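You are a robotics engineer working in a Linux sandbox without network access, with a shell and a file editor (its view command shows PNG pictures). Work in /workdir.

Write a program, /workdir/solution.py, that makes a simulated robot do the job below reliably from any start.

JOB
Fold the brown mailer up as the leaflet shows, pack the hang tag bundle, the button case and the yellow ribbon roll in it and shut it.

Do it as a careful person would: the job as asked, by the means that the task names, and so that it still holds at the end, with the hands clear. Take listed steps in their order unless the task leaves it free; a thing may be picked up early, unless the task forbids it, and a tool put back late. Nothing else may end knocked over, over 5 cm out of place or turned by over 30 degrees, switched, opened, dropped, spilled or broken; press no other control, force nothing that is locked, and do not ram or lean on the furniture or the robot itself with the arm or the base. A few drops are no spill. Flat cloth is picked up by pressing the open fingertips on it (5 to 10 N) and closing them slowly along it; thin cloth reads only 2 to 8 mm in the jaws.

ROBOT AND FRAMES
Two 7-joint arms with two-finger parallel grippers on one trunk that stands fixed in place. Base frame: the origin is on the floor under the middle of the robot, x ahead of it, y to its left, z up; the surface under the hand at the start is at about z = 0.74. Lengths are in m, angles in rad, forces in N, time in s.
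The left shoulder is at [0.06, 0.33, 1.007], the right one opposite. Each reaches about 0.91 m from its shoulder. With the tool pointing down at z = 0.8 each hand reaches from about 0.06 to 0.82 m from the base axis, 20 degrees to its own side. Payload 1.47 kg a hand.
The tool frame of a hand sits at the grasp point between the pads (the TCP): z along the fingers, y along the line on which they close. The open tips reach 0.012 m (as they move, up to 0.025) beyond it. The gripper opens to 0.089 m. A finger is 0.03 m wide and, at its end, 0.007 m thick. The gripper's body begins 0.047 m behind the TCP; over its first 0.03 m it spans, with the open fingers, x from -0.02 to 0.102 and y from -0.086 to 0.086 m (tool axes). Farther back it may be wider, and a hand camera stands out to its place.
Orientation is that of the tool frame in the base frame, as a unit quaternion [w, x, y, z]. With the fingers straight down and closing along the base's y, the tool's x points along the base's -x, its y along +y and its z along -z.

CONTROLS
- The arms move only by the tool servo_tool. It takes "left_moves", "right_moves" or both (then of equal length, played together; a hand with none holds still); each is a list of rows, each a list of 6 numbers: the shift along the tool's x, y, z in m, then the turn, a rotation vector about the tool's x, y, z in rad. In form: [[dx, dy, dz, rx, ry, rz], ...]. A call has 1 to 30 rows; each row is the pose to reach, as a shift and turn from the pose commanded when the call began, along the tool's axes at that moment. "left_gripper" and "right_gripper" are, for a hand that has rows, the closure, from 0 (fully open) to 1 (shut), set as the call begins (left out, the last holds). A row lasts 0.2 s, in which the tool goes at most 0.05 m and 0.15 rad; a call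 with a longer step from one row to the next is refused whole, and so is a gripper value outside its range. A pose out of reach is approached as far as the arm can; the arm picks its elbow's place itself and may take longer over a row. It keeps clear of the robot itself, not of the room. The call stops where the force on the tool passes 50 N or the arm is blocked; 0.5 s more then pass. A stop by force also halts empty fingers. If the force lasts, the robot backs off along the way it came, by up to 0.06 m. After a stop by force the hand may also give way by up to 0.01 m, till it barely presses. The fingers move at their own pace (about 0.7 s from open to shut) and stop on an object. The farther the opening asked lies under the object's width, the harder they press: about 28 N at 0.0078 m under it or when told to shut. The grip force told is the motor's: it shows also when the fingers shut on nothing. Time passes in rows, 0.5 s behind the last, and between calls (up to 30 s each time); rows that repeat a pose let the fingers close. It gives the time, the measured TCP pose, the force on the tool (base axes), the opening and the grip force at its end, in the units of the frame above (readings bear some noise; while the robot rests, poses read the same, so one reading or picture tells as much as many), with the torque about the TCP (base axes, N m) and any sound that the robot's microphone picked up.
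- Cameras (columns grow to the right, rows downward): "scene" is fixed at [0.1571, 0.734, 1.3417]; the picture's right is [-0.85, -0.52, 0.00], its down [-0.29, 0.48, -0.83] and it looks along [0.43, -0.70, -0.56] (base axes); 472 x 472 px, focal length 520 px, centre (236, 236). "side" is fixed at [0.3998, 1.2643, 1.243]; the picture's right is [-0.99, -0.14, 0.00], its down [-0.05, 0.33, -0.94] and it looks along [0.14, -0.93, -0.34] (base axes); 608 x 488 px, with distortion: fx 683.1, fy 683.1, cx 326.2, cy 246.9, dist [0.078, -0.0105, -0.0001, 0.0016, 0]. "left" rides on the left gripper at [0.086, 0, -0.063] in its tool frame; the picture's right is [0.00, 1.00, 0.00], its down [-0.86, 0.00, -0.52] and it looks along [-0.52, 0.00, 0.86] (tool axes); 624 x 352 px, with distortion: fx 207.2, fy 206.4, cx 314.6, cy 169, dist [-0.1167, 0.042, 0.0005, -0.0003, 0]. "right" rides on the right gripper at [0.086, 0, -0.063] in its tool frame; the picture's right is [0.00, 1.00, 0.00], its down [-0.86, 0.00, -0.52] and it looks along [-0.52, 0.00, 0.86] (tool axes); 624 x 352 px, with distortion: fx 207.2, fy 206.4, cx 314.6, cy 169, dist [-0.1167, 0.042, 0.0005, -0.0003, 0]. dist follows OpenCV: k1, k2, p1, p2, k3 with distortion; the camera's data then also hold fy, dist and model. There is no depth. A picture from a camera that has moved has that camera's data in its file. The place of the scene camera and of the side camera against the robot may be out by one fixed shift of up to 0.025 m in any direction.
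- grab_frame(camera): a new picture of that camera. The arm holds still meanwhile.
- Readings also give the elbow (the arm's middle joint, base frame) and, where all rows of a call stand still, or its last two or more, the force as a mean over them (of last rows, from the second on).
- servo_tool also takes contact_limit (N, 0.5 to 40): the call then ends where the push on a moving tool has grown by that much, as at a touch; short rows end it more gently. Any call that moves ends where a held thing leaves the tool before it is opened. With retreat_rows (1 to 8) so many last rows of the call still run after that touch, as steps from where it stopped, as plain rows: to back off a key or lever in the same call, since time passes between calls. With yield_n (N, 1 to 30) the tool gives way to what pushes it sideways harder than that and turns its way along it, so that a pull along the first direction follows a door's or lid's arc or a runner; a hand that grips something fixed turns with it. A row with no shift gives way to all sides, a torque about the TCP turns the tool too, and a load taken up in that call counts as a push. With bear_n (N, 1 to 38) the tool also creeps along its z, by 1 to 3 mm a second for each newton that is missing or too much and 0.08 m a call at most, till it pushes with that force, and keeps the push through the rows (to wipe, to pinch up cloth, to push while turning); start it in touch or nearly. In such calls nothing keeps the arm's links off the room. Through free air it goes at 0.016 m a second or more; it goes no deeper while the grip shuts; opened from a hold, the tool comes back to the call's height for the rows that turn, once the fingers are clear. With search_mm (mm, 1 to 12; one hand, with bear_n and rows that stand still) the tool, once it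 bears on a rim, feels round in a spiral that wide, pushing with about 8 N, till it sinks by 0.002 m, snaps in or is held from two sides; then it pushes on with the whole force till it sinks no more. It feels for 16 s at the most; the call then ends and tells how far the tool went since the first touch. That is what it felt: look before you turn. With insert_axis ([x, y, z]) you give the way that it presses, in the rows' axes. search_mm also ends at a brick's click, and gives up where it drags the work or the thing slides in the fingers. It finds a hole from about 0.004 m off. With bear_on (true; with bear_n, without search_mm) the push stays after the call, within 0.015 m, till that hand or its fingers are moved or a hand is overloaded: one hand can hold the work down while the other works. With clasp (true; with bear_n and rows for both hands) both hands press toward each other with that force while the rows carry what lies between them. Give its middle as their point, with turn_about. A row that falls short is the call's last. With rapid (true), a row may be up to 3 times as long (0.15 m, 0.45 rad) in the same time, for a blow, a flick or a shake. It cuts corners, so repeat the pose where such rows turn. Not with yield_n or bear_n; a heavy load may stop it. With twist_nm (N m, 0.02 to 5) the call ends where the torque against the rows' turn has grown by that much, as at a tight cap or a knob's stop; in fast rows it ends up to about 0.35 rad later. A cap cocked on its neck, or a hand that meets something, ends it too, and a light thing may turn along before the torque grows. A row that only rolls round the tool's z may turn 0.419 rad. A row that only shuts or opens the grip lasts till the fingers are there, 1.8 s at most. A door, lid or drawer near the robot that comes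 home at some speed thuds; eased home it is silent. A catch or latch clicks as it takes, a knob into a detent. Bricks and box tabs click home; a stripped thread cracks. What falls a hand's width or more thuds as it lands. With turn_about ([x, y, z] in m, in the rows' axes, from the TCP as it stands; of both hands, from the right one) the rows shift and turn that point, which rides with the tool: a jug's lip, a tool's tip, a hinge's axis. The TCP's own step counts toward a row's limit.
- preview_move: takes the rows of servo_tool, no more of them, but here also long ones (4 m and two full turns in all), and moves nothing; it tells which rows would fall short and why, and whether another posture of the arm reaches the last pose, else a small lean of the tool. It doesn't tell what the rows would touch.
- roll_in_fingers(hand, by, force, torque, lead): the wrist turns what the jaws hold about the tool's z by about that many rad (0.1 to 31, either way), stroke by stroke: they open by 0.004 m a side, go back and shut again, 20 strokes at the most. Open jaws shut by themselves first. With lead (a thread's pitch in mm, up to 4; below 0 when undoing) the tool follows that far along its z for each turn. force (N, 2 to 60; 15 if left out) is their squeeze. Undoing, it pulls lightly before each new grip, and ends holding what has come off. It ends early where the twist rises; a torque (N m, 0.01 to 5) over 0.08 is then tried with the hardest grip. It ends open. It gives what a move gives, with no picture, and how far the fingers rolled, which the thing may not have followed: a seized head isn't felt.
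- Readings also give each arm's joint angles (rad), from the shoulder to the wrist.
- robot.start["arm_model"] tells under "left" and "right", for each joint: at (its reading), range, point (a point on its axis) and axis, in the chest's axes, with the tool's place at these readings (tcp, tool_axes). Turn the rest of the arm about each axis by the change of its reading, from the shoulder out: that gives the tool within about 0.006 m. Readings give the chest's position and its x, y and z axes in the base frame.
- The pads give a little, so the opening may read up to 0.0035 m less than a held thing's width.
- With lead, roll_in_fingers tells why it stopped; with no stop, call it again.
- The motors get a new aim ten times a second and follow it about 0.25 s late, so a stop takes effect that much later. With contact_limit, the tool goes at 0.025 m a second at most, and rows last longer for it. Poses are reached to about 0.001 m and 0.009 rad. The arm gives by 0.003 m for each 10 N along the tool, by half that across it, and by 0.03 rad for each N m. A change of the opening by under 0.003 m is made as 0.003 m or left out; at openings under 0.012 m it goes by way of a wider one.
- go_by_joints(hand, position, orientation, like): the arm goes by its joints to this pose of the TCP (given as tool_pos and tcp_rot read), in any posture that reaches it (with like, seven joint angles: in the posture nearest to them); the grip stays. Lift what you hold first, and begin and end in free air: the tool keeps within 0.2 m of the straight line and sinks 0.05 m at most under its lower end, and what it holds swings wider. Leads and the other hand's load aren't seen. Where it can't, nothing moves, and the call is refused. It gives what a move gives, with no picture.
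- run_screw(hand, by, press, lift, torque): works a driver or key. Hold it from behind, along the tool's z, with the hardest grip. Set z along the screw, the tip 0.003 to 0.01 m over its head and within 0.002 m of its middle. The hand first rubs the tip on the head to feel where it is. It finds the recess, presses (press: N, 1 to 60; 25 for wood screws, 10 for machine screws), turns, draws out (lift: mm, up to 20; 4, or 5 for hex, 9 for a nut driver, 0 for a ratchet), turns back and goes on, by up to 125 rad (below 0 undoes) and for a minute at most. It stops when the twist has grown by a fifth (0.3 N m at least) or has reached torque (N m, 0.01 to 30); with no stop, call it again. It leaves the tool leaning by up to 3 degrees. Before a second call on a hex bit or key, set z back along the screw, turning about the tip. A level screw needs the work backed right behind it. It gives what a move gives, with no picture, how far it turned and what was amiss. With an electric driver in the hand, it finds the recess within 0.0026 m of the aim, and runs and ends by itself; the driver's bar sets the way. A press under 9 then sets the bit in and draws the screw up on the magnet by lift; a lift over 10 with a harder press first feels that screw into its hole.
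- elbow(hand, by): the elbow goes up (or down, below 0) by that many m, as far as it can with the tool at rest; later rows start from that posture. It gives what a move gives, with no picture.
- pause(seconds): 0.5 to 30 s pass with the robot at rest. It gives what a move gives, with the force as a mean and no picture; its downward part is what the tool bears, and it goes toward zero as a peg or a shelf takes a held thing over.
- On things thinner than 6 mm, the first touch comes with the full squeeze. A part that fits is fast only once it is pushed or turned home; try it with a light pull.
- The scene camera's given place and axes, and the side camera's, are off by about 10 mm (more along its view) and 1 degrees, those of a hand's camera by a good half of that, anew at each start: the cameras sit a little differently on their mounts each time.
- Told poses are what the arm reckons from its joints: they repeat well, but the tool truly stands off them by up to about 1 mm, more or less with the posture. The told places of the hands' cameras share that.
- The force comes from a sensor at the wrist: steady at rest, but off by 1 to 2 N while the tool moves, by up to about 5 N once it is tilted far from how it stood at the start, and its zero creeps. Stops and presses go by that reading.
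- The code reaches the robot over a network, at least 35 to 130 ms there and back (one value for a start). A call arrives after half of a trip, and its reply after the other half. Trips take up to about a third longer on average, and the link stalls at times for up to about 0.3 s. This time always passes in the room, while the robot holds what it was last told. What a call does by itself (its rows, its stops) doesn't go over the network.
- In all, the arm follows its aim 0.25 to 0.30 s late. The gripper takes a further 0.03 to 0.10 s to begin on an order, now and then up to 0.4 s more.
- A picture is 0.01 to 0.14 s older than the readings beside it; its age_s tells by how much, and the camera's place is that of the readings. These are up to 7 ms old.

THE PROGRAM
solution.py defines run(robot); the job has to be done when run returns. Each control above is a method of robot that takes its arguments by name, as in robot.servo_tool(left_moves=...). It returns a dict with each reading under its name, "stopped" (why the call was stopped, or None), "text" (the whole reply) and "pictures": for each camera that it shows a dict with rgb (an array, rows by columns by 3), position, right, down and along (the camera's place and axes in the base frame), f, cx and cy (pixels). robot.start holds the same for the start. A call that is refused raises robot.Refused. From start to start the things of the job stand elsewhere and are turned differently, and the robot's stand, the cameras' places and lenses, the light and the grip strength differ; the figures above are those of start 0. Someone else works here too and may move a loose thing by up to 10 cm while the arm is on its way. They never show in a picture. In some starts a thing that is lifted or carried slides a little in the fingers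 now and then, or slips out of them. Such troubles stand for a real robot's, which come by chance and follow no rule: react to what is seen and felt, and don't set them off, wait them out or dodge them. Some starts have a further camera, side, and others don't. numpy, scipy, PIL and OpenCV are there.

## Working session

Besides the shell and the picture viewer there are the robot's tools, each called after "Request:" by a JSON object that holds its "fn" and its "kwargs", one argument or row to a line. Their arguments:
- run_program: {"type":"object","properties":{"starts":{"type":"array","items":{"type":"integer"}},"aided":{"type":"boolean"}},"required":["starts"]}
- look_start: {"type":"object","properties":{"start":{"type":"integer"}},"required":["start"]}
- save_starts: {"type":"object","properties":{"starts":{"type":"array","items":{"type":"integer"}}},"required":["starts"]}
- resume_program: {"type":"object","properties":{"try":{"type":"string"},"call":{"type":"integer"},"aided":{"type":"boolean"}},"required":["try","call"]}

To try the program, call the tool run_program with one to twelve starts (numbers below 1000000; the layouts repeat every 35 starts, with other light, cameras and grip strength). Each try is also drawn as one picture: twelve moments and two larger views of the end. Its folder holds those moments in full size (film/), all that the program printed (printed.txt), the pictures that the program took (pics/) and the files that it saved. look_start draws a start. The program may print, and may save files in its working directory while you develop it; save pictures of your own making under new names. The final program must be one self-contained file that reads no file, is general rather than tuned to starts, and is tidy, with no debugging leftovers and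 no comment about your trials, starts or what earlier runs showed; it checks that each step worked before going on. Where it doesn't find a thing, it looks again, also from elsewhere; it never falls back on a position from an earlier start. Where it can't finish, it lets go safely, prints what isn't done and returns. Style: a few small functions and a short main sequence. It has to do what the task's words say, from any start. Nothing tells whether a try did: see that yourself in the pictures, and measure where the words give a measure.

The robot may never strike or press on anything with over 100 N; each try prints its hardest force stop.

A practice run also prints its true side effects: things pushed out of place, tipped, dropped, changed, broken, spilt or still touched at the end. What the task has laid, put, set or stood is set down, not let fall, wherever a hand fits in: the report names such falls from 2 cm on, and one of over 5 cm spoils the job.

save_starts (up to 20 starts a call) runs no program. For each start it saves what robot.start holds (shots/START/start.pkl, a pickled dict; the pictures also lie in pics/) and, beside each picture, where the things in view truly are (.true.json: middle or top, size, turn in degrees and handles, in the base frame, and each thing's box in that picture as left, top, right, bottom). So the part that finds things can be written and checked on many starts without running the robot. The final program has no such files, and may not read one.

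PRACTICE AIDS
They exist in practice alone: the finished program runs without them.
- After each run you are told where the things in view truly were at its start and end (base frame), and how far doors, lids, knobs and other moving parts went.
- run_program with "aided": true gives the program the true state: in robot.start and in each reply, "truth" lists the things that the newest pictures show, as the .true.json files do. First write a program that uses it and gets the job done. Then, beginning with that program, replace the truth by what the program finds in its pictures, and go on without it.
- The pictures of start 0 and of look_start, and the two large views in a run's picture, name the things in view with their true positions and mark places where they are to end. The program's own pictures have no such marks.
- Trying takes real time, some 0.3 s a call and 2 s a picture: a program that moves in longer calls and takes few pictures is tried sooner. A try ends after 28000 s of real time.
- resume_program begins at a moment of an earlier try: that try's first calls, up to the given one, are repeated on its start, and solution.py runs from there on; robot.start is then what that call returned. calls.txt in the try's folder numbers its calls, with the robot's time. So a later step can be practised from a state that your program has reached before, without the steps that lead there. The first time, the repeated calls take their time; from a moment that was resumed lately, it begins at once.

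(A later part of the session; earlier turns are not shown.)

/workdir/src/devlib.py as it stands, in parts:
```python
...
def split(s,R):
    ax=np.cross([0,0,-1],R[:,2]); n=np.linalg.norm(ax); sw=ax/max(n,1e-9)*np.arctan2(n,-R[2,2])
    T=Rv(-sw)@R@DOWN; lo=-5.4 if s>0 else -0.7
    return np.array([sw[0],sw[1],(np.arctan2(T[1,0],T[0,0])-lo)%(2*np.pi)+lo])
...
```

Request:
{"fn": "run_program", "kwargs": {
  "starts": [2100,2137,2174,2211,2248,2285],
  "aided": true
}}

```text
start 2100: the program ran to its end; ended at 818 s after 337 calls; force stops 0; side effects: none; picture: runs/081_start2100/film.png
truly, at the start (base frame, m): brown mailer middle [0.51, 0.151, 0.741], turned -113.0 degrees; hang tag bundle middle [0.571, -0.22, 0.748], turned 61.0 degrees; brown mailer inside top [0.514, 0.15, 0.743], turned -113.0 degrees; button case middle [0.631, 0.47, 0.748], turned 97.0 degrees; yellow ribbon roll middle [0.761, -0.196, 0.748], turned -1.0 degrees; brown mailer right inner wall middle [0.433, -0.027, 0.741], turned to 0.0 degrees (shut 90.0, open 0.0); brown mailer right wall top middle [0.447, 0.005, 0.741], turned to 0.0 degrees (shut 90.0, open 0.0); brown mailer front wall middle [0.427, 0.187, 0.741], turned to 0.0 degrees (shut 90.0, open 0.0); brown mailer right outer wall middle [0.46, 0.037, 0.741], turned to -0.0 degrees (shut 90.0, open 0.0); brown mailer right back ear middle [0.546, 0.01, 0.741], turned to 0.0 degrees (shut 90.0, open 0.0); brown mailer left front ear middle [0.474, 0.293, 0.741], turned to -0.0 degrees (shut 90.0, open 0.0); brown mailer right front ear middle [0.382, 0.08, 0.741], turned to -0.0 degrees (shut 90.0, open 0.0); brown mailer right lid wing middle [0.634, -0.016, 0.741], turned to 0.0 degrees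 (shut 90.0, open 0.0); brown mailer left outer wall middle [0.559, 0.266, 0.741], turned to -0.0 degrees (shut 90.0, open 0.0); brown mailer left wall top middle [0.573, 0.298, 0.741], turned to 0.0 degrees (shut 90.0, open 0.0); brown mailer back wall middle [0.593, 0.116, 0.741], turned to -0.0 degrees (shut 90.0, open 0.0)
truly, at the end (base frame, m): brown mailer middle [0.473, 0.043, 0.741], turned -82.0 degrees; hang tag bundle middle [0.507, -0.385, 0.748], turned 63.0 degrees; brown mailer inside top [0.477, 0.043, 0.743], turned -82.0 degrees; button case middle [0.631, 0.47, 0.748], turned 97.0 degrees; yellow ribbon roll middle [0.634, -0.39, 0.748], turned -15.0 degrees; brown mailer tuck flap middle [0.545, 0.052, 0.946], turned to 1.1 degrees (shut 90.0, open 0.0); brown mailer left lid wing middle [0.53, 0.157, 0.862], turned to -0.9 degrees (shut 90.0, open 0.0); brown mailer right lid wing middle [0.558, -0.052, 0.862], turned to -0.2 degrees (shut 90.0, open 0.0); brown mailer lid middle [0.543, 0.052, 0.861], turned to 8.5 degrees (shut 90.0, open 0.0); brown mailer right inner wall middle [0.487, -0.061, 0.815], turned to 41.2 degrees (shut 90.0, open 0.0); brown mailer right wall top middle [0.491, -0.088, 0.794], turned to 53.1 degrees (shut 90.0, open 0.0); brown mailer left back ear middle [0.499, 0.139, 0.776], turned to 85.9 degrees (shut 90.0, open 0.0); brown mailer right front ear middle [0.448, -0.054, 0.775], turned to 85.3 degrees (shut 90.0, open 0.0); brown mailer right back ear middle [0.523, -0.044, 0.776], turned to 85.2 degrees (shut 90.0, open 0.0); brown mailer left front ear middle [0.424, 0.126, 0.775], turned to 90.6 degrees (shut 90.0, open 0.0); brown mailer right outer wall middle [0.488, -0.069, 0.766], turned to 51.8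 degrees (shut 90.0, open 0.0)
truly, parts that move: brown mailer right inner wall turns from 90 (shut) to 0 (open) degrees: 0 at the start, 0 to 74 on the way, 41.2 at the end; brown mailer right wall top turns from 90 (shut) to 0 (open) degrees: 0 at the start, -0.6 to 92.3 on the way, 53.1 at the end; brown mailer front wall turns from 90 (shut) to 0 (open) degrees: 0 at the start, 0 to 137.7 on the way, 81.7 at the end; brown mailer right outer wall turns from 90 (shut) to 0 (open) degrees: -0 at the start, -0 to 90.4 on the way, 51.8 at the end; brown mailer right back ear turns from 90 (shut) to 0 (open) degrees: 0 at the start, -3.7 to 145.2 on the way, 85.2 at the end; brown mailer left front ear turns from 90 (shut) to 0 (open) degrees: -0 at the start, -5.8 to 154.6 on the way, 90.6 at the end; brown mailer right front ear turns from 90 (shut) to 0 (open) degrees: -0 at the start, -5.8 to 145.5 on the way, 85.3 at the end; brown mailer right lid wing turns from 90 (shut) to 0 (open) degrees: 0 at the start, -3.8 to 0.3 on the way, -0.2 at the end
  #14 TROUBLE the hang tag bundle is not where it was
  #22 TROUBLE the hang tag bundle is not where it was
  #223 TROUBLE TEST side 1 stage 1
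  #251 TROUBLE the jaws are jammed on the right wall
  #292 TROUBLE the jaws are jammed on the right wall
  #321 TROUBLE the jaws are jammed on the right wall
Gave up: the jaws are jammed on the right wall. Not done: roll the right wall in; bend the lid back; roll the left wall in; pack the things; fold the tuck flap; fold the wings in; shut the lid.

start 2137: the program ran to its end; ended at 577 s after 241 calls; force stops 0; side effects: none; picture: runs/081_start2137/film.png
truly, at the start (base frame, m): brown mailer middle [0.513, 0.078, 0.741], turned -83.0 degrees; hang tag bundle middle [0.548, -0.255, 0.748], turned -27.0 degrees; brown mailer inside top [0.517, 0.079, 0.743], turned -83.0 degrees; button case middle [0.53, 0.43, 0.748], turned -118.0 degrees; yellow ribbon roll middle [0.661, -0.155, 0.748], turned -120.0 degrees; brown mailer left inner wall middle [0.488, 0.271, 0.741], turned to 0.0 degrees (shut 90.0, open 0.0); brown mailer left wall top middle [0.492, 0.237, 0.741], turned to 0.0 degrees (shut 90.0, open 0.0); brown mailer left back ear middle [0.586, 0.205, 0.741], turned to 0.0 degrees (shut 90.0, open 0.0); brown mailer left outer wall middle [0.497, 0.202, 0.741], turned to -0.0 degrees (shut 90.0, open 0.0); brown mailer right inner wall middle [0.538, -0.114, 0.741], turned to 0.0 degrees (shut 90.0, open 0.0); brown mailer right front ear middle [0.439, -0.048, 0.741], turned to -0.0 degrees (shut 90.0, open 0.0); brown mailer right wall top middle [0.533, -0.08, 0.741], turned to 0.0 degrees (shut 90.0, open 0.0); brown mailer left lid wing middle [0.678, 0.206, 0.741], turned to 0.0 degrees (shut 90.0, open 0.0); brown mailer right outer wall middle [0.529, -0.046, 0.741], turned to -0.0 degrees (shut 90.0, open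 0.0); brown mailer left front ear middle [0.409, 0.182, 0.741], turned to -0.0 degrees (shut 90.0, open 0.0); brown mailer right back ear middle [0.616, -0.025, 0.741], turned to 0.0 degrees (shut 90.0, open 0.0)
truly, at the end (base frame, m): brown mailer middle [0.263, -0.107, 0.125], turned 175.0 degrees; hang tag bundle middle [0.512, -0.394, 0.748], turned -27.0 degrees; brown mailer inside top [0.264, -0.103, 0.126], turned 175.0 degrees; button case middle [0.53, 0.43, 0.748], turned -118.0 degrees; yellow ribbon roll middle [0.635, -0.389, 0.748], turned -119.0 degrees
truly, parts that move: brown mailer left inner wall turns from 90 (shut) to 0 (open) degrees: 0 at the start, 0 to 1 on the way, 1 at the end; brown mailer left wall top turns from 90 (shut) to 0 (open) degrees: 0 at the start, -0.4 to 1.3 on the way, 1 at the end; brown mailer left back ear turns from 90 (shut) to 0 (open) degrees: 0 at the start, -1.1 to 147.8 on the way, 86.6 at the end; brown mailer left outer wall turns from 90 (shut) to 0 (open) degrees: -0 at the start, -0.1 to 5 on the way, 0 at the end; brown mailer right inner wall turns from 90 (shut) to 0 (open) degrees: 0 at the start, 0 to 69.2 on the way, 38.4 at the end; brown mailer right front ear turns from 90 (shut) to 0 (open) degrees: -0 at the start, -5.1 to 148.4 on the way, 87.4 at the end; brown mailer right wall top turns from 90 (shut) to 0 (open) degrees: 0 at the start, -0.5 to 94.2 on the way, 54 at the end; brown mailer left lid wing turns from 90 (shut) to 0 (open) degrees: 0 at the start, -0.2 to 1.1 on the way, 1.1 at the end
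  #204 TROUBLE TEST side 1 stage 4
  #224 TROUBLE the card is not in the fingers
  #238 TROUBLE the mailer does not look as it should
  LOOK FAILED the mailer does not look as it should
Gave up: the mailer does not look as it should. Not done: roll the right wall in; bend the lid back; roll the left wall in; pack the things; fold the tuck flap; fold the wings in; shut the lid.

start 2174: the program ran to its end; ended at 782 s after 329 calls; force stops 2, the hardest at 51 N; side effects: none; picture: runs/081_start2174/film.png
truly, at the start (base frame, m): brown mailer middle [0.474, 0.161, 0.741], turned -133.0 degrees; hang tag bundle middle [0.558, -0.152, 0.748], turned 52.0 degrees; brown mailer inside top [0.477, 0.158, 0.743], turned -133.0 degrees; button case middle [0.545, 0.435, 0.748], turned 47.0 degrees; yellow ribbon roll middle [0.555, -0.26, 0.748], turned -37.0 degrees; brown mailer front wall middle [0.408, 0.222, 0.741], turned to 0.0 degrees (shut 90.0, open 0.0); brown mailer right lid wing middle [0.533, -0.04, 0.741], turned to 0.0 degrees (shut 90.0, open 0.0); brown mailer left front ear middle [0.489, 0.306, 0.741], turned to -0.0 degrees (shut 90.0, open 0.0); brown mailer right back ear middle [0.459, 0.015, 0.741], turned to 0.0 degrees (shut 90.0, open 0.0); brown mailer right front ear middle [0.329, 0.137, 0.741], turned to -0.0 degrees (shut 90.0, open 0.0); brown mailer right inner wall middle [0.341, 0.019, 0.741], turned to 0.0 degrees (shut 90.0, open 0.0); brown mailer right wall top middle [0.365, 0.044, 0.741], turned to 0.0 degrees (shut 90.0, open 0.0); brown mailer left outer wall middle [0.56, 0.252, 0.741], turned to -0.0 degrees (shut 90.0, open 0.0); brown mailer right outer wall middle [0.388, 0.07, 0.741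], turned to -0.0 degrees (shut 90.0, open 0.0); brown mailer left wall top middle [0.584, 0.277, 0.741], turned to 0.0 degrees (shut 90.0, open 0.0); brown mailer lid middle [0.605, 0.038, 0.741], turned to -0.0 degrees (shut 90.0, open 0.0)
truly, at the end (base frame, m): brown mailer middle [0.502, 0.063, 0.741], turned -91.0 degrees; hang tag bundle middle [0.631, -0.383, 0.748], turned 52.0 degrees; brown mailer inside top [0.506, 0.063, 0.743], turned -91.0 degrees; button case middle [0.545, 0.435, 0.748], turned 47.0 degrees; yellow ribbon roll middle [0.495, -0.387, 0.748], turned -35.0 degrees; brown mailer tuck flap middle [0.573, 0.061, 0.946], turned to 1.2 degrees (shut 90.0, open 0.0); brown mailer right lid wing middle [0.57, -0.044, 0.862], turned to 0.0 degrees (shut 90.0, open 0.0); brown mailer left lid wing middle [0.574, 0.167, 0.862], turned to 0.2 degrees (shut 90.0, open 0.0); brown mailer lid middle [0.572, 0.061, 0.861], turned to 8.6 degrees (shut 90.0, open 0.0); brown mailer right inner wall middle [0.5, -0.038, 0.807], turned to 61.7 degrees (shut 90.0, open 0.0); brown mailer right wall top middle [0.499, -0.069, 0.795], turned to 49.6 degrees (shut 90.0, open 0.0); brown mailer right back ear middle [0.538, -0.03, 0.776], turned to 84.4 degrees (shut 90.0, open 0.0); brown mailer left front ear middle [0.466, 0.155, 0.775], turned to 85.8 degrees (shut 90.0, open 0.0); brown mailer left back ear middle [0.542, 0.154, 0.776], turned to 85.6 degrees (shut 90.0, open 0.0); brown mailer right front ear middle [0.463, -0.027, 0.775], turned to 87.9 degrees (shut 90.0, open 0.0); brown mailer right outer wall middle [0.499, -0.05, 0.766], turned to 51.9 degrees (shut 90.0, open 0.0)
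truly, parts that move: brown mailer front wall turns from 90 (shut) to 0 (open) degrees: 0 at the start, 0 to 138 on the way, 82 at the end; brown mailer right lid wing turns from 90 (shut) to 0 (open) degrees: 0 at the start, 0 to 0 on the way, 0 at the end; brown mailer left front ear turns from 90 (shut) to 0 (open) degrees: -0 at the start, -6.6 to 146.6 on the way, 85.8 at the end; brown mailer right back ear turns from 90 (shut) to 0 (open) degrees: 0 at the start, -3.9 to 151.1 on the way, 84.4 at the end; brown mailer right front ear turns from 90 (shut) to 0 (open) degrees: -0 at the start, -6.6 to 148.5 on the way, 87.9 at the end; brown mailer right inner wall turns from 90 (shut) to 0 (open) degrees: 0 at the start, 0 to 105.1 on the way, 61.7 at the end; brown mailer right wall top turns from 90 (shut) to 0 (open) degrees: 0 at the start, -0.6 to 93.3 on the way, 49.6 at the end; brown mailer left outer wall turns from 90 (shut) to 0 (open) degrees: -0 at the start, -0.1 to 4.9 on the way, 0.3 at the end
  #211 TROUBLE TEST side 1 stage 6
  #240 TROUBLE the card is caught on something
  #277 TROUBLE a move was cut short: stopped in row 14 (right hand): the force on the tool passed its limit at 51 N (the readings are from after the stop); the commanded pose is now the measured one
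  #314 TROUBLE a move was cut short: stopped in row 14 (right hand): the force on the tool passed its limit at 51 N (the readings are from after the stop); the commanded pose is now the measured one
Gave up: a move was cut short: stopped in row 14 (right hand): the force on the tool passed its limit at 51 N (the readings are from after the stop); the commanded pose is now the measured one. Not done: roll the right wall in; bend the lid back; roll the left wall in; pack the things; fold the tuck flap; fold the wings in; shut the lid.

start 2211: the program ran to its end; ended at 1493 s after 620 calls; force stops 0; side effects: none; picture: runs/081_start2211/film.png
truly, at the start (base frame, m): brown mailer middle [0.547, 0.14, 0.741], turned 163.0 degrees; hang tag bundle middle [0.343, -0.192, 0.748], turned -73.0 degrees; brown mailer inside top [0.546, 0.136, 0.743], turned 163.0 degrees; button case middle [0.548, 0.436, 0.748], turned -148.0 degrees; yellow ribbon roll middle [0.562, -0.33, 0.748], turned 95.0 degrees; brown mailer tuck flap middle [0.469, -0.113, 0.741], turned to -0.0 degrees (shut 90.0, open 0.0); brown mailer lid middle [0.494, -0.031, 0.741], turned to -0.0 degrees (shut 90.0, open 0.0); brown mailer right front ear middle [0.463, 0.26, 0.741], turned to -0.0 degrees (shut 90.0, open 0.0); brown mailer right outer wall middle [0.428, 0.177, 0.741], turned to -0.0 degrees (shut 90.0, open 0.0); brown mailer right wall top middle [0.395, 0.187, 0.741], turned to 0.0 degrees (shut 90.0, open 0.0); brown mailer right lid wing middle [0.393, -0.001, 0.741], turned to 0.0 degrees (shut 90.0, open 0.0); brown mailer right inner wall middle [0.362, 0.197, 0.741], turned to 0.0 degrees (shut 90.0, open 0.0); brown mailer front wall middle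 [0.574, 0.226, 0.741], turned to 0.0 degrees (shut 90.0, open 0.0); brown mailer left lid wing middle [0.594, -0.063, 0.741], turned to 0.0 degrees (shut 90.0, open 0.0); brown mailer right back ear middle [0.41, 0.089, 0.741], turned to 0.0 degrees (shut 90.0, open 0.0); brown mailer back wall middle [0.52, 0.053, 0.741], turned to -0.0 degrees (shut 90.0, open 0.0)
truly, at the end (base frame, m): brown mailer middle [0.489, 0.008, 0.741], turned -96.0 degrees; hang tag bundle middle [0.502, 0.004, 0.751], turned -4.0 degrees; brown mailer inside top [0.493, 0.008, 0.743], turned -96.0 degrees; button case middle [0.501, 0.006, 0.767], turned -5.0 degrees; yellow ribbon roll middle [0.498, 0.006, 0.784], turned -180.0 degrees; brown mailer left wall top middle [0.498, 0.098, 0.804], turned to 93.5 degrees (shut 90.0, open 0.0); brown mailer right wall top middle [0.48, -0.081, 0.804], turned to 92.1 degrees (shut 90.0, open 0.0); brown mailer left lid wing middle [0.498, 0.09, 0.779], turned to 89.0 degrees (shut 90.0, open 0.0); brown mailer right lid wing middle [0.482, -0.074, 0.779], turned to 89.0 degrees (shut 90.0, open 0.0); brown mailer lid middle [0.489, 0.008, 0.802], turned to 91.1 degrees (shut 90.0, open 0.0); brown mailer left outer wall middle [0.498, 0.102, 0.773], turned to 89.6 degrees (shut 90.0, open 0.0); brown mailer right outer wall middle [0.48, -0.085, 0.773], turned to 89.6 degrees (shut 90.0, open 0.0); brown mailer left inner wall middle [0.497, 0.094, 0.773], turned to 85.8 degrees (shut 90.0, open 0.0); brown mailer right inner wall middle [0.481, -0.077, 0.773], turned to 87.3 degrees (shut 90.0, open 0.0); brown mailer left front ear middle [0.465, 0.101, 0.772], turned to 89.5 degrees (shut 90.0, open 0.0); brown mailer right back ear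 middle [0.512, -0.084, 0.771], turned to 89.5 degrees (shut 90.0, open 0.0)
truly, parts that move: brown mailer tuck flap turns from 90 (shut) to 0 (open) degrees: -0 at the start, -1.8 to 114.7 on the way, 88.5 at the end; brown mailer lid turns from 90 (shut) to 0 (open) degrees: -0 at the start, -12.2 to 91.1 on the way, 91.1 at the end; brown mailer right front ear turns from 90 (shut) to 0 (open) degrees: -0 at the start, -5.8 to 144.3 on the way, 89.5 at the end; brown mailer right outer wall turns from 90 (shut) to 0 (open) degrees: -0 at the start, -0.1 to 90.5 on the way, 89.6 at the end; brown mailer right wall top turns from 90 (shut) to 0 (open) degrees: 0 at the start, -0.7 to 95.2 on the way, 92.1 at the end; brown mailer right lid wing turns from 90 (shut) to 0 (open) degrees: 0 at the start, -0.4 to 96 on the way, 89 at the end; brown mailer right inner wall turns from 90 (shut) to 0 (open) degrees: 0 at the start, 0 to 109.6 on the way, 87.3 at the end; brown mailer front wall turns from 90 (shut) to 0 (open) degrees: 0 at the start, 0 to 137.6 on the way, 89.2 at the end
  #37 TROUBLE the hang tag bundle is not in the fingers
  #242 TROUBLE TEST side 1 stage 0
  #303 TROUBLE TEST bend_lid_back
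  #345 TROUBLE TEST side -1 stage 6
  #367 TROUBLE the card is caught on something
  #444 TROUBLE the button case is not in the fingers
  #517 TROUBLE TEST fold_tuck
  #555 TROUBLE TEST fold_wings
The mailer is folded, packed and shut.

start 2248: the program ran to its end; ended at 619 s after 272 calls; force stops 0; side effects: none; picture: runs/081_start2248/film.png
truly, at the start (base frame, m): brown mailer middle [0.445, 0.094, 0.741], turned -72.0 degrees; hang tag bundle middle [0.573, -0.177, 0.748], turned 56.0 degrees; brown mailer inside top [0.449, 0.095, 0.743], turned -72.0 degrees; button case middle [0.484, 0.356, 0.748], turned 85.0 degrees; yellow ribbon roll middle [0.41, -0.174, 0.748], turned -130.0 degrees; brown mailer left back ear middle [0.494, 0.232, 0.741], turned to 0.0 degrees (shut 90.0, open 0.0); brown mailer left outer wall middle [0.406, 0.213, 0.741], turned to -0.0 degrees (shut 90.0, open 0.0); brown mailer left wall top middle [0.396, 0.246, 0.741], turned to 0.0 degrees (shut 90.0, open 0.0); brown mailer left lid wing middle [0.584, 0.25, 0.741], turned to 0.0 degrees (shut 90.0, open 0.0); brown mailer back wall middle [0.531, 0.122, 0.741], turned to -0.0 degrees (shut 90.0, open 0.0); brown mailer left inner wall middle [0.385, 0.278, 0.741], turned to 0.0 degrees (shut 90.0, open 0.0); brown mailer lid middle [0.616, 0.149, 0.741], turned to -0.0 degrees (shut 90.0, open 0.0); brown mailer left front ear middle [0.324, 0.177, 0.741], turned to -0.0 degrees (shut 90.0, open 0.0); brown mailer right front ear middle [0.397, -0.044, 0.741], turned to -0.0 degrees (shut 90.0, open 0.0); brown mailer front wall middle [0.359, 0.066, 0.741], turned to 0.0 degrees (shut 90.0, open 0.0); brown mailer tuck flap middle [0.697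, 0.176, 0.741], turned to -0.0 degrees (shut 90.0, open 0.0)
truly, at the end (base frame, m): brown mailer middle [0.358, 0.024, 0.799], turned -72.0 degrees; hang tag bundle middle [0.5, -0.383, 0.748], turned 55.0 degrees; brown mailer inside top [0.36, 0.024, 0.796], turned -72.0 degrees; button case middle [0.497, 0.445, 0.748], turned 85.0 degrees; yellow ribbon roll middle [0.635, -0.387, 0.748], turned -130.0 degrees; brown mailer right front ear middle [0.41, -0.055, 0.843], turned to 87.4 degrees (shut 90.0, open 0.0); brown mailer right inner wall middle [0.461, -0.054, 0.816], turned to 35.5 degrees (shut 90.0, open 0.0); brown mailer right wall top middle [0.448, -0.085, 0.811], turned to 53.7 degrees (shut 90.0, open 0.0); brown mailer front wall middle [0.373, 0.029, 0.868], turned to 81.6 degrees (shut 90.0, open 0.0); brown mailer left front ear middle [0.353, 0.117, 0.843], turned to 89.0 degrees (shut 90.0, open 0.0); brown mailer right outer wall middle [0.416, -0.076, 0.805], turned to 52.1 degrees (shut 90.0, open 0.0); brown mailer right back ear middle [0.427, -0.05, 0.768], turned to 86.6 degrees (shut 90.0, open 0.0); brown mailer left outer wall middle [0.32, 0.143, 0.799], turned to 0.9 degrees (shut 90.0, open 0.0); brown mailer left lid wing middle [0.452, 0.165, 0.747], turned to 1.3 degrees (shut 90.0, open 0.0); brown mailer tuck flap middle [0.565, 0.091, 0.755], turned to 1.0 degrees (shut 90.0, open 0.0); brown mailer left wall top middle [0.309, 0.176, 0.799], turned to 1.2 degrees (shut 90.0, open 0.0)
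truly, parts that move: brown mailer left back ear turns from 90 (shut) to 0 (open) degrees: 0 at the start, -1.2 to 149.9 on the way, 87.5 at the end; brown mailer left outer wall turns from 90 (shut) to 0 (open) degrees: -0 at the start, -0.1 to 4.9 on the way, 0.9 at the end; brown mailer left wall top turns from 90 (shut) to 0 (open) degrees: 0 at the start, -0.4 to 1.3 on the way, 1.2 at the end; brown mailer left lid wing turns from 90 (shut) to 0 (open) degrees: 0 at the start, 0 to 1.3 on the way, 1.3 at the end; brown mailer back wall turns from 90 (shut) to 0 (open) degrees: -0 at the start, -0.8 to 91.5 on the way, 84.4 at the end; brown mailer left inner wall turns from 90 (shut) to 0 (open) degrees: 0 at the start, 0 to 1.2 on the way, 1.2 at the end; brown mailer lid turns from 90 (shut) to 0 (open) degrees: -0 at the start, -0 to 20.7 on the way, 5.4 at the end; brown mailer left front ear turns from 90 (shut) to 0 (open) degrees: -0 at the start, -5.3 to 152.3 on the way, 89 at the end
  #252 TROUBLE TEST side 1 stage 3
  #269 TROUBLE the mailer does not look as it should
  LOOK FAILED the mailer does not look as it should
Gave up: the mailer does not look as it should. Not done: roll the right wall in; bend the lid back; roll the left wall in; pack the things; fold the tuck flap; fold the wings in; shut the lid.

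start 2285: the program ran to its end; ended at 815 s after 340 calls; force stops 0; side effects: none; picture: runs/081_start2285/film.png
truly, at the start (base frame, m): brown mailer middle [0.486, 0.106, 0.741], turned -145.0 degrees; hang tag bundle middle [0.392, -0.208, 0.748], turned 58.0 degrees; brown mailer inside top [0.488, 0.103, 0.743], turned -145.0 degrees; button case middle [0.629, 0.381, 0.748], turned 16.0 degrees; yellow ribbon roll middle [0.579, -0.248, 0.748], turned -105.0 degrees; brown mailer right lid wing middle [0.504, -0.102, 0.741], turned to 0.0 degrees (shut 90.0, open 0.0); brown mailer tuck flap middle [0.639, -0.11, 0.741], turned to -0.0 degrees (shut 90.0, open 0.0); brown mailer lid middle [0.589, -0.04, 0.741], turned to -0.0 degrees (shut 90.0, open 0.0); brown mailer right back ear middle [0.442, -0.034, 0.741], turned to 0.0 degrees (shut 90.0, open 0.0); brown mailer back wall middle [0.538, 0.032, 0.741], turned to -0.0 degrees (shut 90.0, open 0.0); brown mailer front wall middle [0.434, 0.18, 0.741], turned to 0.0 degrees (shut 90.0, open 0.0); brown mailer left front ear middle [0.529, 0.246, 0.741], turned to -0.0 degrees (shut 90.0, open 0.0); brown mailer right outer wall middle [0.384, 0.034, 0.741], turned to -0.0 degrees (shut 90.0, open 0.0); brown mailer right wall top middle [0.355, 0.014, 0.741], turned to 0.0 degrees (shut 90.0, open 0.0); brown mailer right front ear middle [0.34, 0.112, 0.741], turned to -0.0 degrees (shut 90.0, open 0.0); brown mailer left lid wing middle [0.676, 0.02, 0.741], turned to 0.0 degrees (shut 90.0, open 0.0)
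truly, at the end (base frame, m): brown mailer middle [0.473, 0.04, 0.741], turned -98.0 degrees; hang tag bundle middle [0.631, -0.382, 0.748], turned 57.0 degrees; brown mailer inside top [0.477, 0.039, 0.743], turned -98.0 degrees; button case middle [0.492, 0.439, 0.748], turned 17.0 degrees; yellow ribbon roll middle [0.495, -0.387, 0.748], turned -104.0 degrees; brown mailer tuck flap middle [0.551, 0.029, 0.946], turned to 0.1 degrees (shut 90.0, open 0.0); brown mailer right lid wing middle [0.533, -0.075, 0.861], turned to -1.3 degrees (shut 90.0, open 0.0); brown mailer left lid wing middle [0.56, 0.134, 0.861], turned to -0.3 degrees (shut 90.0, open 0.0); brown mailer lid middle [0.546, 0.03, 0.861], turned to 7.6 degrees (shut 90.0, open 0.0); brown mailer right inner wall middle [0.459, -0.066, 0.814], turned to 59.0 degrees (shut 90.0, open 0.0); brown mailer right wall top middle [0.456, -0.092, 0.795], turned to 37.0 degrees (shut 90.0, open 0.0); brown mailer right back ear middle [0.5, -0.057, 0.776], turned to 85.3 degrees (shut 90.0, open 0.0); brown mailer left front ear middle [0.447, 0.131, 0.775], turned to 94.8 degrees (shut 90.0, open 0.0); brown mailer left back ear middle [0.524, 0.125, 0.776], turned to 87.5 degrees (shut 90.0, open 0.0); brown mailer right front ear middle [0.424, -0.047, 0.775], turned to 84.4 degrees (shut 90.0, open 0.0); brown mailer right outer wall middle [0.458, -0.072, 0.766], turned to 51.7 degrees (shut 90.0, open 0.0)
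truly, parts that move: brown mailer right lid wing turns from 90 (shut) to 0 (open) degrees: 0 at the start, -4.4 to 0 on the way, -1.3 at the end; brown mailer tuck flap turns from 90 (shut) to 0 (open) degrees: -0 at the start, -0 to 1.9 on the way, 0.1 at the end; brown mailer lid turns from 90 (shut) to 0 (open) degrees: -0 at the start, -0 to 21 on the way, 7.6 at the end; brown mailer right back ear turns from 90 (shut) to 0 (open) degrees: 0 at the start, -3.6 to 145.3 on the way, 85.3 at the end; brown mailer back wall turns from 90 (shut) to 0 (open) degrees: -0 at the start, -0.7 to 92.1 on the way, 79.2 at the end; brown mailer front wall turns from 90 (shut) to 0 (open) degrees: 0 at the start, 0 to 137.4 on the way, 81.6 at the end; brown mailer left front ear turns from 90 (shut) to 0 (open) degrees: -0 at the start, -5.4 to 163.1 on the way, 94.8 at the end; brown mailer right outer wall turns from 90 (shut) to 0 (open) degrees: -0 at the start, -0 to 90.4 on the way, 51.7 at the end
  #12 TROUBLE the button case is not where it was
  #225 TROUBLE TEST side 1 stage 1
  #255 TROUBLE the jaws are jammed on the right wall
  #297 TROUBLE the card is caught on something
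  #325 TROUBLE the card is caught on something
Gave up: the card is caught on something. Not done: roll the right wall in; bend the lid back; roll the left wall in; pack the things; fold the tuck flap; fold the wings in; shut the lid.
```

```bash
cd /workdir; for s in 2100; do echo "=== $s"; awk '/TEST side 1/{p=1} p' runs/081_start$s/log.txt | grep -vE "swing|centre|pinch_card|get_under_side:10(6[0-7])" | cut -c1-165 | head -30; done; for s in 2137 2248; do echo "=== $s"; grep -B6 -A14 "TEST side 1" runs/081_start$s/log.txt | grep -vE "swing" | cut -c1-175; done
```

```text
=== 2100
  #223 TROUBLE TEST side 1 stage 1
#224 let_go:265 l[-48  48 199]F[ 0.5 -1.2 -0.8]w16 r[72 -8 32]F[-0.4  0.4  1.2]w47 m[-6  1]y2t0 B91 F85 Ri49 Ro89 Rt92
#225 let_go:268 r[72 -9 32]F[-0.4 -0.   1.1]w47 m[-5  1]y2t0 B85 F85 Ri48 Ro89 Rt92
#226 let_go:265 r[ 72 -10  35]F[0.1 0.3 0.7]w63 m[-5  1]y2t0 B84 F84 Ri42 Ro88 Rt91
#227 let_go:268 r[ 72 -43  96]F[0.1 0.1 0. ]w63 m[ -3 -14]y-3t0 B80 eRB85 eRF85 Ri24 Ro52 Rt53
  look (494,29,-94) o0.95 err[-0.5  0. ]0.2 Ri51/24 Rt43/53 Ro49/52
#242 get_under_side:1068 l[-51 -58  34]F[ 0.8 -1.8 -0.5]w3 r[145 -16  29]F[ 0.5 -0.6  0. ]w0 m[-1 -1]y-0t1 B76 F89 eRB85 eRF86 Ri24 Rt53
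#243 raise_side:1077 l[-51 -58  34]F[ 0.9 -1.1 -1. ]w3 r[118 -16  58]F[ 1.1 -0.5  0.5]w47 m[-1 -1]y-0t1 F89 eRB85 Ri24 Ro76 Rt53
#244 raise_side:1085 l[-51 -58  34]F[ 0.1 -1.6 -0.4]w3 r[ 80 -16  69]F[1.2 0.1 0.1]w47 m[-1 -1]y-0t1 F89 Ri28 Ro85 Rt65
#245 roll_side:1124 l[-52 -59  34]F[ 0.7 -1.5 -0.3]w30 r[ 80 -16  69]F[0.6 0.1 0.5]w47 m[-5  1]y-1t0 Ri29 Ro81 Rt67
#246 roll_side:1125 l[-81 -59  97]F[ 0.8 -1.2 -1.1]w30 r[ 80 -16  69]F[ 0.6 -0.3  0.5]w47 m[-5  1]y-1t0 Ri29 Ro80 Rt67
#248 roll_side:1126 l[-48 158 176]F[ 0.5 -1.5 -0.7]w0 r[ 80 -16  69]F[-0.2 -0.   0.8]w47 m[-9  2]y-1t0 B75 lid9 eRB85 eRF86 Ri32 Ro75 Rt68
#249 roll_side:1127 l[-47  48 200]F[ 0.1 -1.  -0.8]w0 r[ 80 -16  69]F[ 0.4 -0.3  0.5]w47 m[-11   1]y-0t0 B91 eRF86 Ri32 Ro73 Rt69
#250 tuck_in_side:1091 l[-48  48 200]F[-0.4  0.1 -0.7]w0 r[64 -9 49]F[-4.2  0.4 17.1]w69 m[-7 -5]y3t0 B92 lid6 eRF101 Ri67 wR-4 Ro83 Rt49
#251 tuck_in_side:1094 l[-47  48 200]F[ 0.1 -1.  -1. ]w0 r[ 76 -10  36]F[1.6 0.7 9.6]w69 m[  2 -10]y4t0 B91 lid5 eRF98 Ri74 Ro83
  #251 TROUBLE the jaws are jammed on the right wall
#252 let_go:265 l[-47  48 199]F[ 0.2 -1.1 -1.1]w16 r[ 78 -10  34]F[3.5 0.2 8.8]w65 m[  2 -10]y4t0 B91 lid6 eRF98 Ri74 Ro84 Rt46
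#253 let_go:268 l[-92  66 250]F[ 1.2 -1.5 -0.9]w16 r[ 78 -10  33]F[2.5 0.1 8.1]w63 m[  0 -12]y4t0 B91 lid6 eRF98 Ri74 Ro84 Rt47
#254 let_go:265 r[ 78 -14  42]F[-0.4 -0.5  2.3]w82 m[ -5 -12]y5t0 B81 lid7 Ri62 Ro86 Rt63
#255 let_go:268 r[ 77 -45  95]F[-0.2  0.1 -0.1]w79 m[ -6 -12]y4t0 lid7 eRB85 eRF85 Ri41 Ro52 Rt53
  look (481,35,-90) o0.96 err[-0.9 -0.7]0.2 Ri83/41 Rt53/53 Ro50/52
  look (499,25,-90) o0.96 err[-1. -0.]-0.3 Ri83/41
#282 get_under_side:1068 l[-52 -58  34]F[ 0.7 -1.6 -0.5]w3 r[146 -16  28]F[ 0.5 -0.3 -0.1]w0 m[0 0]y-0t1 F89 eRB85 eRF86 Ri41
#283 raise_side:1077 l[-52 -58  35]F[ 0.7 -1.4 -1.3]w3 r[118 -16  59]F[ 0.8 -0.5  0.5]w47 m[0 0]y0t1 F89 eRB85 Ri41 Ro67
#284 raise_side:1085 l[-52 -58  34]F[-0.4 -1.4 -0.4]w3 r[ 80 -15  68]F[ 1.2  0.1 -0.5]w47 m[-1  0]y0t1 F89 Ri41 Ro85
#285 roll_side:1124 l[-52 -58  34]F[ 0.8 -1.2 -1.3]w30 r[ 80 -16  68]F[0.6 0.1 0.4]w47 m[-13   3]y-2t0 eRB85 eRF86 Ri43 Ro73 Rt59
#286 roll_side:1125 l[-82 -59  97]F[ 0.9 -1.3 -1.7]w30 r[ 80 -16  69]F[0.4 0.3 0.5]w47 m[-13   3]y-2t0 eRB84 eRF86 Ri43 Ro72 Rt60
#288 roll_side:1126 l[-48 157 176]F[ 0.9 -1.5 -1.4]w0 r[ 80 -16  69]F[ 0.3 -0.1  1.1]w47 m[-14   4]y-2t0 eRB83 eRF85 Ri45 Ro70 Rt58
#289 roll_side:1127 l[-48  48 201]F[ 0.6 -1.1 -1.2]w0 r[ 80 -16  69]F[ 0.7 -0.2  0.7]w47 m[-20   0]y1t0 B91 eRF85 Ri45 Ro65 Rt61
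#290 tuck_in_side:1091 l[-49  48 200]F[ 0.6 -1.8 -1.2]w0 r[72 -9 40]F[1.1 1.9 8.6]w65 m[-5 -6]y3t0 B90 F88 eRF121 Ri65 Ro83 Rt48
=== 2137
#199 roll_side:1126 l[-48 156 175]F[-2.1  1.1 -0.5]w0 r[ 79 -16  70]F[-0.1  0.7  4. ]w48 m[-11   0]y0t0 F88 eRB100 Ri12 Ro90 Rt64
#200 roll_side:1127 l[-49  47 200]F[-2.4  0.7 -0.4]w0 r[ 79 -16  70]F[-1.3  0.9  3.2]w48 m[-11  -1]y0t0 B90 F83 eRB90 Ri10 Ro90 Rt67
#201 tuck_in_side:1478 l[-48  47 200]F[-1.9  0.6 -0.6]w0 r[72 -9 32]F[-2.1  0.4  2.2]w48 m[-8 -1]y2t0 B91 F84 eRB90 Ri52 Ro90 Rt90
#202 tuck_in_side:1480 l[-48  47 200]F[-2.   0.6 -0.6]w0 r[77 -9 26]F[-1.8  0.8  2.3]w37 m[ 0 -1]y2t0 B90 F85 eRB90 Ri56 Ro90 Rt92
#203 tuck_in_side:1480 l[-48  47 200]F[-2.   0.6 -0.7]w0 r[81 -9 21]F[-0.9  0.6  0.6]w29 m[ 0 -1]y2t0 B90 F85 eRB90 Ri64 Ro90 Rt94
#204 tuck_in_side:1480 l[-48  47 200]F[-2.   0.8 -0.7]w0 r[83 -8 21]F[-2.1  0.7  4. ]w26 m[0 0]y2t0 B91 F85 eRB90 Ri69 Ro89 Rt93
  #204 TROUBLE TEST side 1 stage 4
#205 let_go:265 l[-48  47 199]F[-2.1  0.8 -0.6]w16 r[83 -8 21]F[-2.2  0.6  4.1]w26 m[0 0]y2t0 B91 F85 eRB90 Ri69 Ro89 Rt93
#206 let_go:268 r[83 -8 21]F[-1.9  1.   4.1]w26 m[0 0]y2t0 B85 F85 eRB89 Ri69 Ro89 Rt93
#207 let_go:265 r[83 -9 20]F[-1.6  0.3  1.3]w41 m[7 0]y2t0 B85 F85 eRB89 Ri60 Ro88 Rt90
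#208 let_go:268 r[ 83 -42  82]F[-1.4  0.9 -0.1]w41 m[ 12 -40]y0t21 B84 F84 lid8 eRB89 Ri58 Ro88 Rt82
  look (451,88,-51) o0.74 err[114.3 121.3]-6.7 Rt107/54 Ri93/38 Ro52/53 eRB93/87 F-0/82 lid11/6 B145/78
   heard thud
#222 centre:887 r[  -1 -104   80]F[-0.3 -0.   0.6]w34 m[  31 -272]y-134t132 
#223 centre:888 r[  0 -59  38]F[-0.4  0.   0.4]w34 m[  31 -272]y-134t133 
#224 pinch_card:897 r[  0 -59  38]F[-0.2  0.2  0.4]w0 m[  31 -272]y-134t133 
  #224 TROUBLE the card is not in the fingers
=== 2248
#246 roll_side:1125 l[-81 -59  97]F[ 0.  -0.1 -0.7]w30 r[ 79 -16  70]F[ 0.3 -1.8  2.9]w48 m[-12   1]y0t0 F84 eLB88 eRB101 Ri9 Ro90 Rt65
#248 roll_side:1126 l[-48 156 175]F[-0.3 -0.3 -0.3]w0 r[ 79 -16  70]F[-0.6 -1.9  2.4]w48 m[-12   1]y0t0 F83 lid8 eRB100 Ri10 Ro90 Rt65
#249 roll_side:1127 l[-48  48 199]F[-0.4  0.2 -0.3]w0 r[ 79 -16  70]F[-1.2 -1.5  1.6]w48 m[-12   1]y0t0 B90 F83 Ri9 Ro90 Rt66
#250 tuck_in_side:1478 l[-48  47 199]F[-0.2 -0.  -0.5]w0 r[72 -9 33]F[-1.4 -1.1  2.7]w48 m[-9  1]y1t0 B91 F84 Ri52 Ro90 Rt90
#251 tuck_in_side:1480 l[-48  47 199]F[-0.2 -0.  -0.4]w0 r[76 -9 27]F[-0.3 -0.8  2.1]w38 m[-1  0]y2t0 B91 F84 Ri56 Ro90 Rt92
#252 tuck_in_side:1480 l[-48  47 199]F[-0.1 -0.1 -0.6]w0 r[80 -9 22]F[-1.5 -1.   1.9]w28 m[-2  0]y2t0 B91 F85 Ri66 Ro90 Rt93
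  #252 TROUBLE TEST side 1 stage 3
#253 let_go:265 l[-47  47 199]F[-0.3  0.1 -0.5]w16 r[80 -9 22]F[-1.  -1.5  1.4]w28 m[-2  0]y2t0 B91 F85 Ri66 Ro90 Rt94
#254 let_go:268 l[-92  65 250]F[-0.2 -0.1 -0.4]w16 r[80 -9 22]F[-0.4 -1.2  1.4]w28 m[-1  0]y2t0 B85 F85 Ri66 Ro90 Rt94
#255 let_go:265 l[-92  65 250]F[-0.2 -0.2 -0.6]w16 r[80 -9 23]F[-1.2 -0.7  1.6]w44 m[0 0]y2t0 B85 F85 Ri58 Ro89 Rt92
#256 let_go:268 l[-92  65 250]F[-0.2 -0.2 -0.5]w16 r[ 81 -42  84]F[-0.6 -0.8 -0.3]w45 m[ 12 -39]y-1t21 B84 F84 lid8 Ri54 Ro87 Rt82
  #269 TROUBLE the mailer does not look as it should
  LOOK FAILED the mailer does not look as it should
  look (508,27,-90) err[150.1   2.6]-18.2 Ri0/36 Rt0/54 F80/82 Ro0/52 eRB91/87 lid11/5
#270 let_go:265 m[   3 -150]y18t78 eLB88 eRB87 Ri36 Ro52 Rt54
#271 let_go:265 m[   3 -150]y18t78 eLB88 eRB87 Ri36 Ro52 Rt54
end real 1037
```

```bash
cd /workdir; awk '/TEST side -1/{p=1} /== 10/{p=0} p' runs/081_start2211/log.txt | grep -vE "swing|centre|pinch_card|get_under_side:10(6[0-7])" | cut -c1-165 | head -24; python3 - <<'EOF'
import re,glob,numpy as np
cmd=[None,38,30,24,17,12]
for f in sorted(glob.glob('runs/05[4-9]*/log.txt')+glob.glob('runs/06*/log.txt')):
    L=[l for l in open(f).read().split('\n') if l.startswith('#') or 'heard' in l]
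    run=[]
    for i,l in enumerate(L):
        if 'heard' in l: continue
        if 'tuck_in_side' in l: run.append(l)
        else:
            if len(run)==9:
                ws=[]
                for x in run:
                    H={h:(list(map(int,p.split())),int(w)) for h,p,w in re.findall(r' ([lr])\[([-\d ]+)\]F\[[-\d. ]+\]w(\d+)',x)}
                    h='l' if ('l' in H and H['l'][0][2]<60 and H['l'][0][1]>-30) else 'r'
                    ws.append(H[h][1])
                over=max(w-c for w,c in zip(ws[1:6],cmd[1:]))
                if over>7: print(f[5:-8],h,ws,over,'click' if any('click' in x for x in L[i-4:i+8]) else '-')
            run=[]
EOF
```

```text
  #345 TROUBLE TEST side -1 stage 6
#346 let_go:265 l[-90  -9  26]F[-1.   0.6 -0.7]w29 r[ 52 -59  34]F[ 0.2  0.1 -0.9]w3 m[-1  2]y-1t0 eLB90 Li103 Lo90 Lt71
#347 let_go:268 l[-90 -42  88]F[-1.   0.7 -1. ]w29 r[ 51 -59  34]F[ 0.6  0.2 -0.6]w3 m[-1  2]y-1t0 eLB90 Li103 Lo90 Lt71
#348 let_go:265 l[-89 -42  88]F[-0.9  0.7 -0.9]w29 r[ 51 -59  33]F[ 0.2 -0.2 -0.8]w19 m[-1  2]y-1t0 eLB90 Li103 Lo90 Lt71
#349 let_go:268 l[-89 -42  88]F[-1.1  0.5 -0.8]w29 r[ 82 -59  97]F[ 0.2  0.3 -1. ]w19 m[-1  2]y-1t0 eLB90 Li103 Lo90 Lt71
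  look (498,16,-94) o0.96 err[-2.7 -2.3]-0.2 lid3/-1 Lt0/71 Li-3/103 Lo116/90
#363 get_under_side:1068 l[-207  -16   46]F[-1.1  0.2 -0.9]w0 r[ 52 -60  34]F[ 0.4 -0.4 -0.2]w3 m[-1  2]y-0t0 B88 F90 Li59 Lo52 Lt55
#364 raise_side:1081 l[-107  -15  101]F[-1.   0.2 -0.7]w0 r[ 52 -60  34]F[ 0.3 -0.4 -0.5]w3 m[-1  2]y-0t0 F90 Li59 Lo52 Lt55
#365 raise_side:1083 l[-125  -15   80]F[-3.   0.3  1.9]w47 r[ 53 -59  34]F[ 2.  -0.3 -0.2]w3 m[0 2]y-0t0 F90 eLB87 Li58 Lo42 Lt64
#366 raise_side:1085 l[-81 -15  70]F[-2.   0.5  2.8]w49 r[ 53 -59  34]F[ 1.2 -0.4  1.2]w3 m[0 2]y-0t0 F90 eLB88 Li49 Lo74 Lt66
#367 tuck_in_side:1091 l[-60  -8  45]F[10.8 -1.  18.9]w54 r[ 49 -59  34]F[-5.6  1.5  0.1]w3 m[-4  0]y-0t0 F90 eLB89 Li109 Lo81 Lt15
  #367 TROUBLE the card is caught on something
#368 let_go:265 l[-57 -10  52]F[1.4 0.9 1.8]w72 r[ 51 -60  34]F[-3.   0.2  1. ]w3 m[-2  1]y-0t0 F90 eLB88 Li76 Lo76 Lt44
#369 let_go:268 l[-72 -43  98]F[-1.   0.2 -1. ]w70 r[ 53 -59  34]F[ 0.9 -1.   3.5]w3 m[0 1]y-0t0 eLB87 Li61 Lo52 Lt47
#370 let_go:265 l[-72 -44  98]F[-1.   0.1 -0.8]w70 r[ 53 -60  33]F[ 0.3  0.  -0.6]w19 m[0 1]y-0t0 eLB87 Li61 Lo52 Lt47
#371 let_go:268 l[-72 -44  98]F[-0.9  0.2 -0.9]w70 r[ 81 -59  97]F[ 0.2  0.1 -0.3]w19 m[0 1]y-0t0 eLB87 Li61 Lo52 Lt47
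  look (498,13,-94) o0.96 err[-1.5 -2.8]-0.2 Li80/61 Lt65/47
#386 get_under_side:1068 l[-146  -15   29]F[-0.8  0.  -0.7]w0 r[ 52 -59  34]F[ 0.7  0.2 -0.8]w3 m[-1  1]y-0t0 eLB87 Li61 Lt47
#387 raise_side:1077 l[-118  -16   59]F[-1.2  0.2 -0.8]w48 r[ 52 -59  34]F[ 0.3 -0.1 -0.9]w3 m[-2  1]y-0t0 eLB88 Li61 Lt47
#388 raise_side:1085 l[-80 -16  69]F[-2.1  0.3 -1.7]w48 r[ 52 -59  34]F[ 1.2 -0.4 -0.4]w3 m[-2  1]y-0t0 eLB89 Li60 Lo88 Lt47
#389 tuck_in_side:1091 l[-72  -9  33]F[-2.4 -0.4  0.1]w48 r[ 53 -59  34]F[ 1.7  0.2 -0.8]w3 m[-1  2]y-0t0 eLB90 eLF90 Li75 Lo90 Lt62
#390 tuck_in_side:1094 l[-78  -8  27]F[-3.4  0.2  0.3]w36 r[ 52 -59  34]F[ 2.4  0.1 -0.5]w3 m[-1  1]y-0t0 F90 eLB90 eLF90 Li83 Lo90
   ! servo_tool stopped in row 3 (left hand): the held thing left the tool; the commanded pose is now the measured one
#392 tuck_in_side:1094 l[-81  -9  21]F[-3.   1.1  1.4]w29 r[ 53 -59  34]F[ 1.7  0.1 -0.5]w3 m[0 1]y-0t0 F90 eLB90 eLF90 Li86 Lo90 Lt72
```

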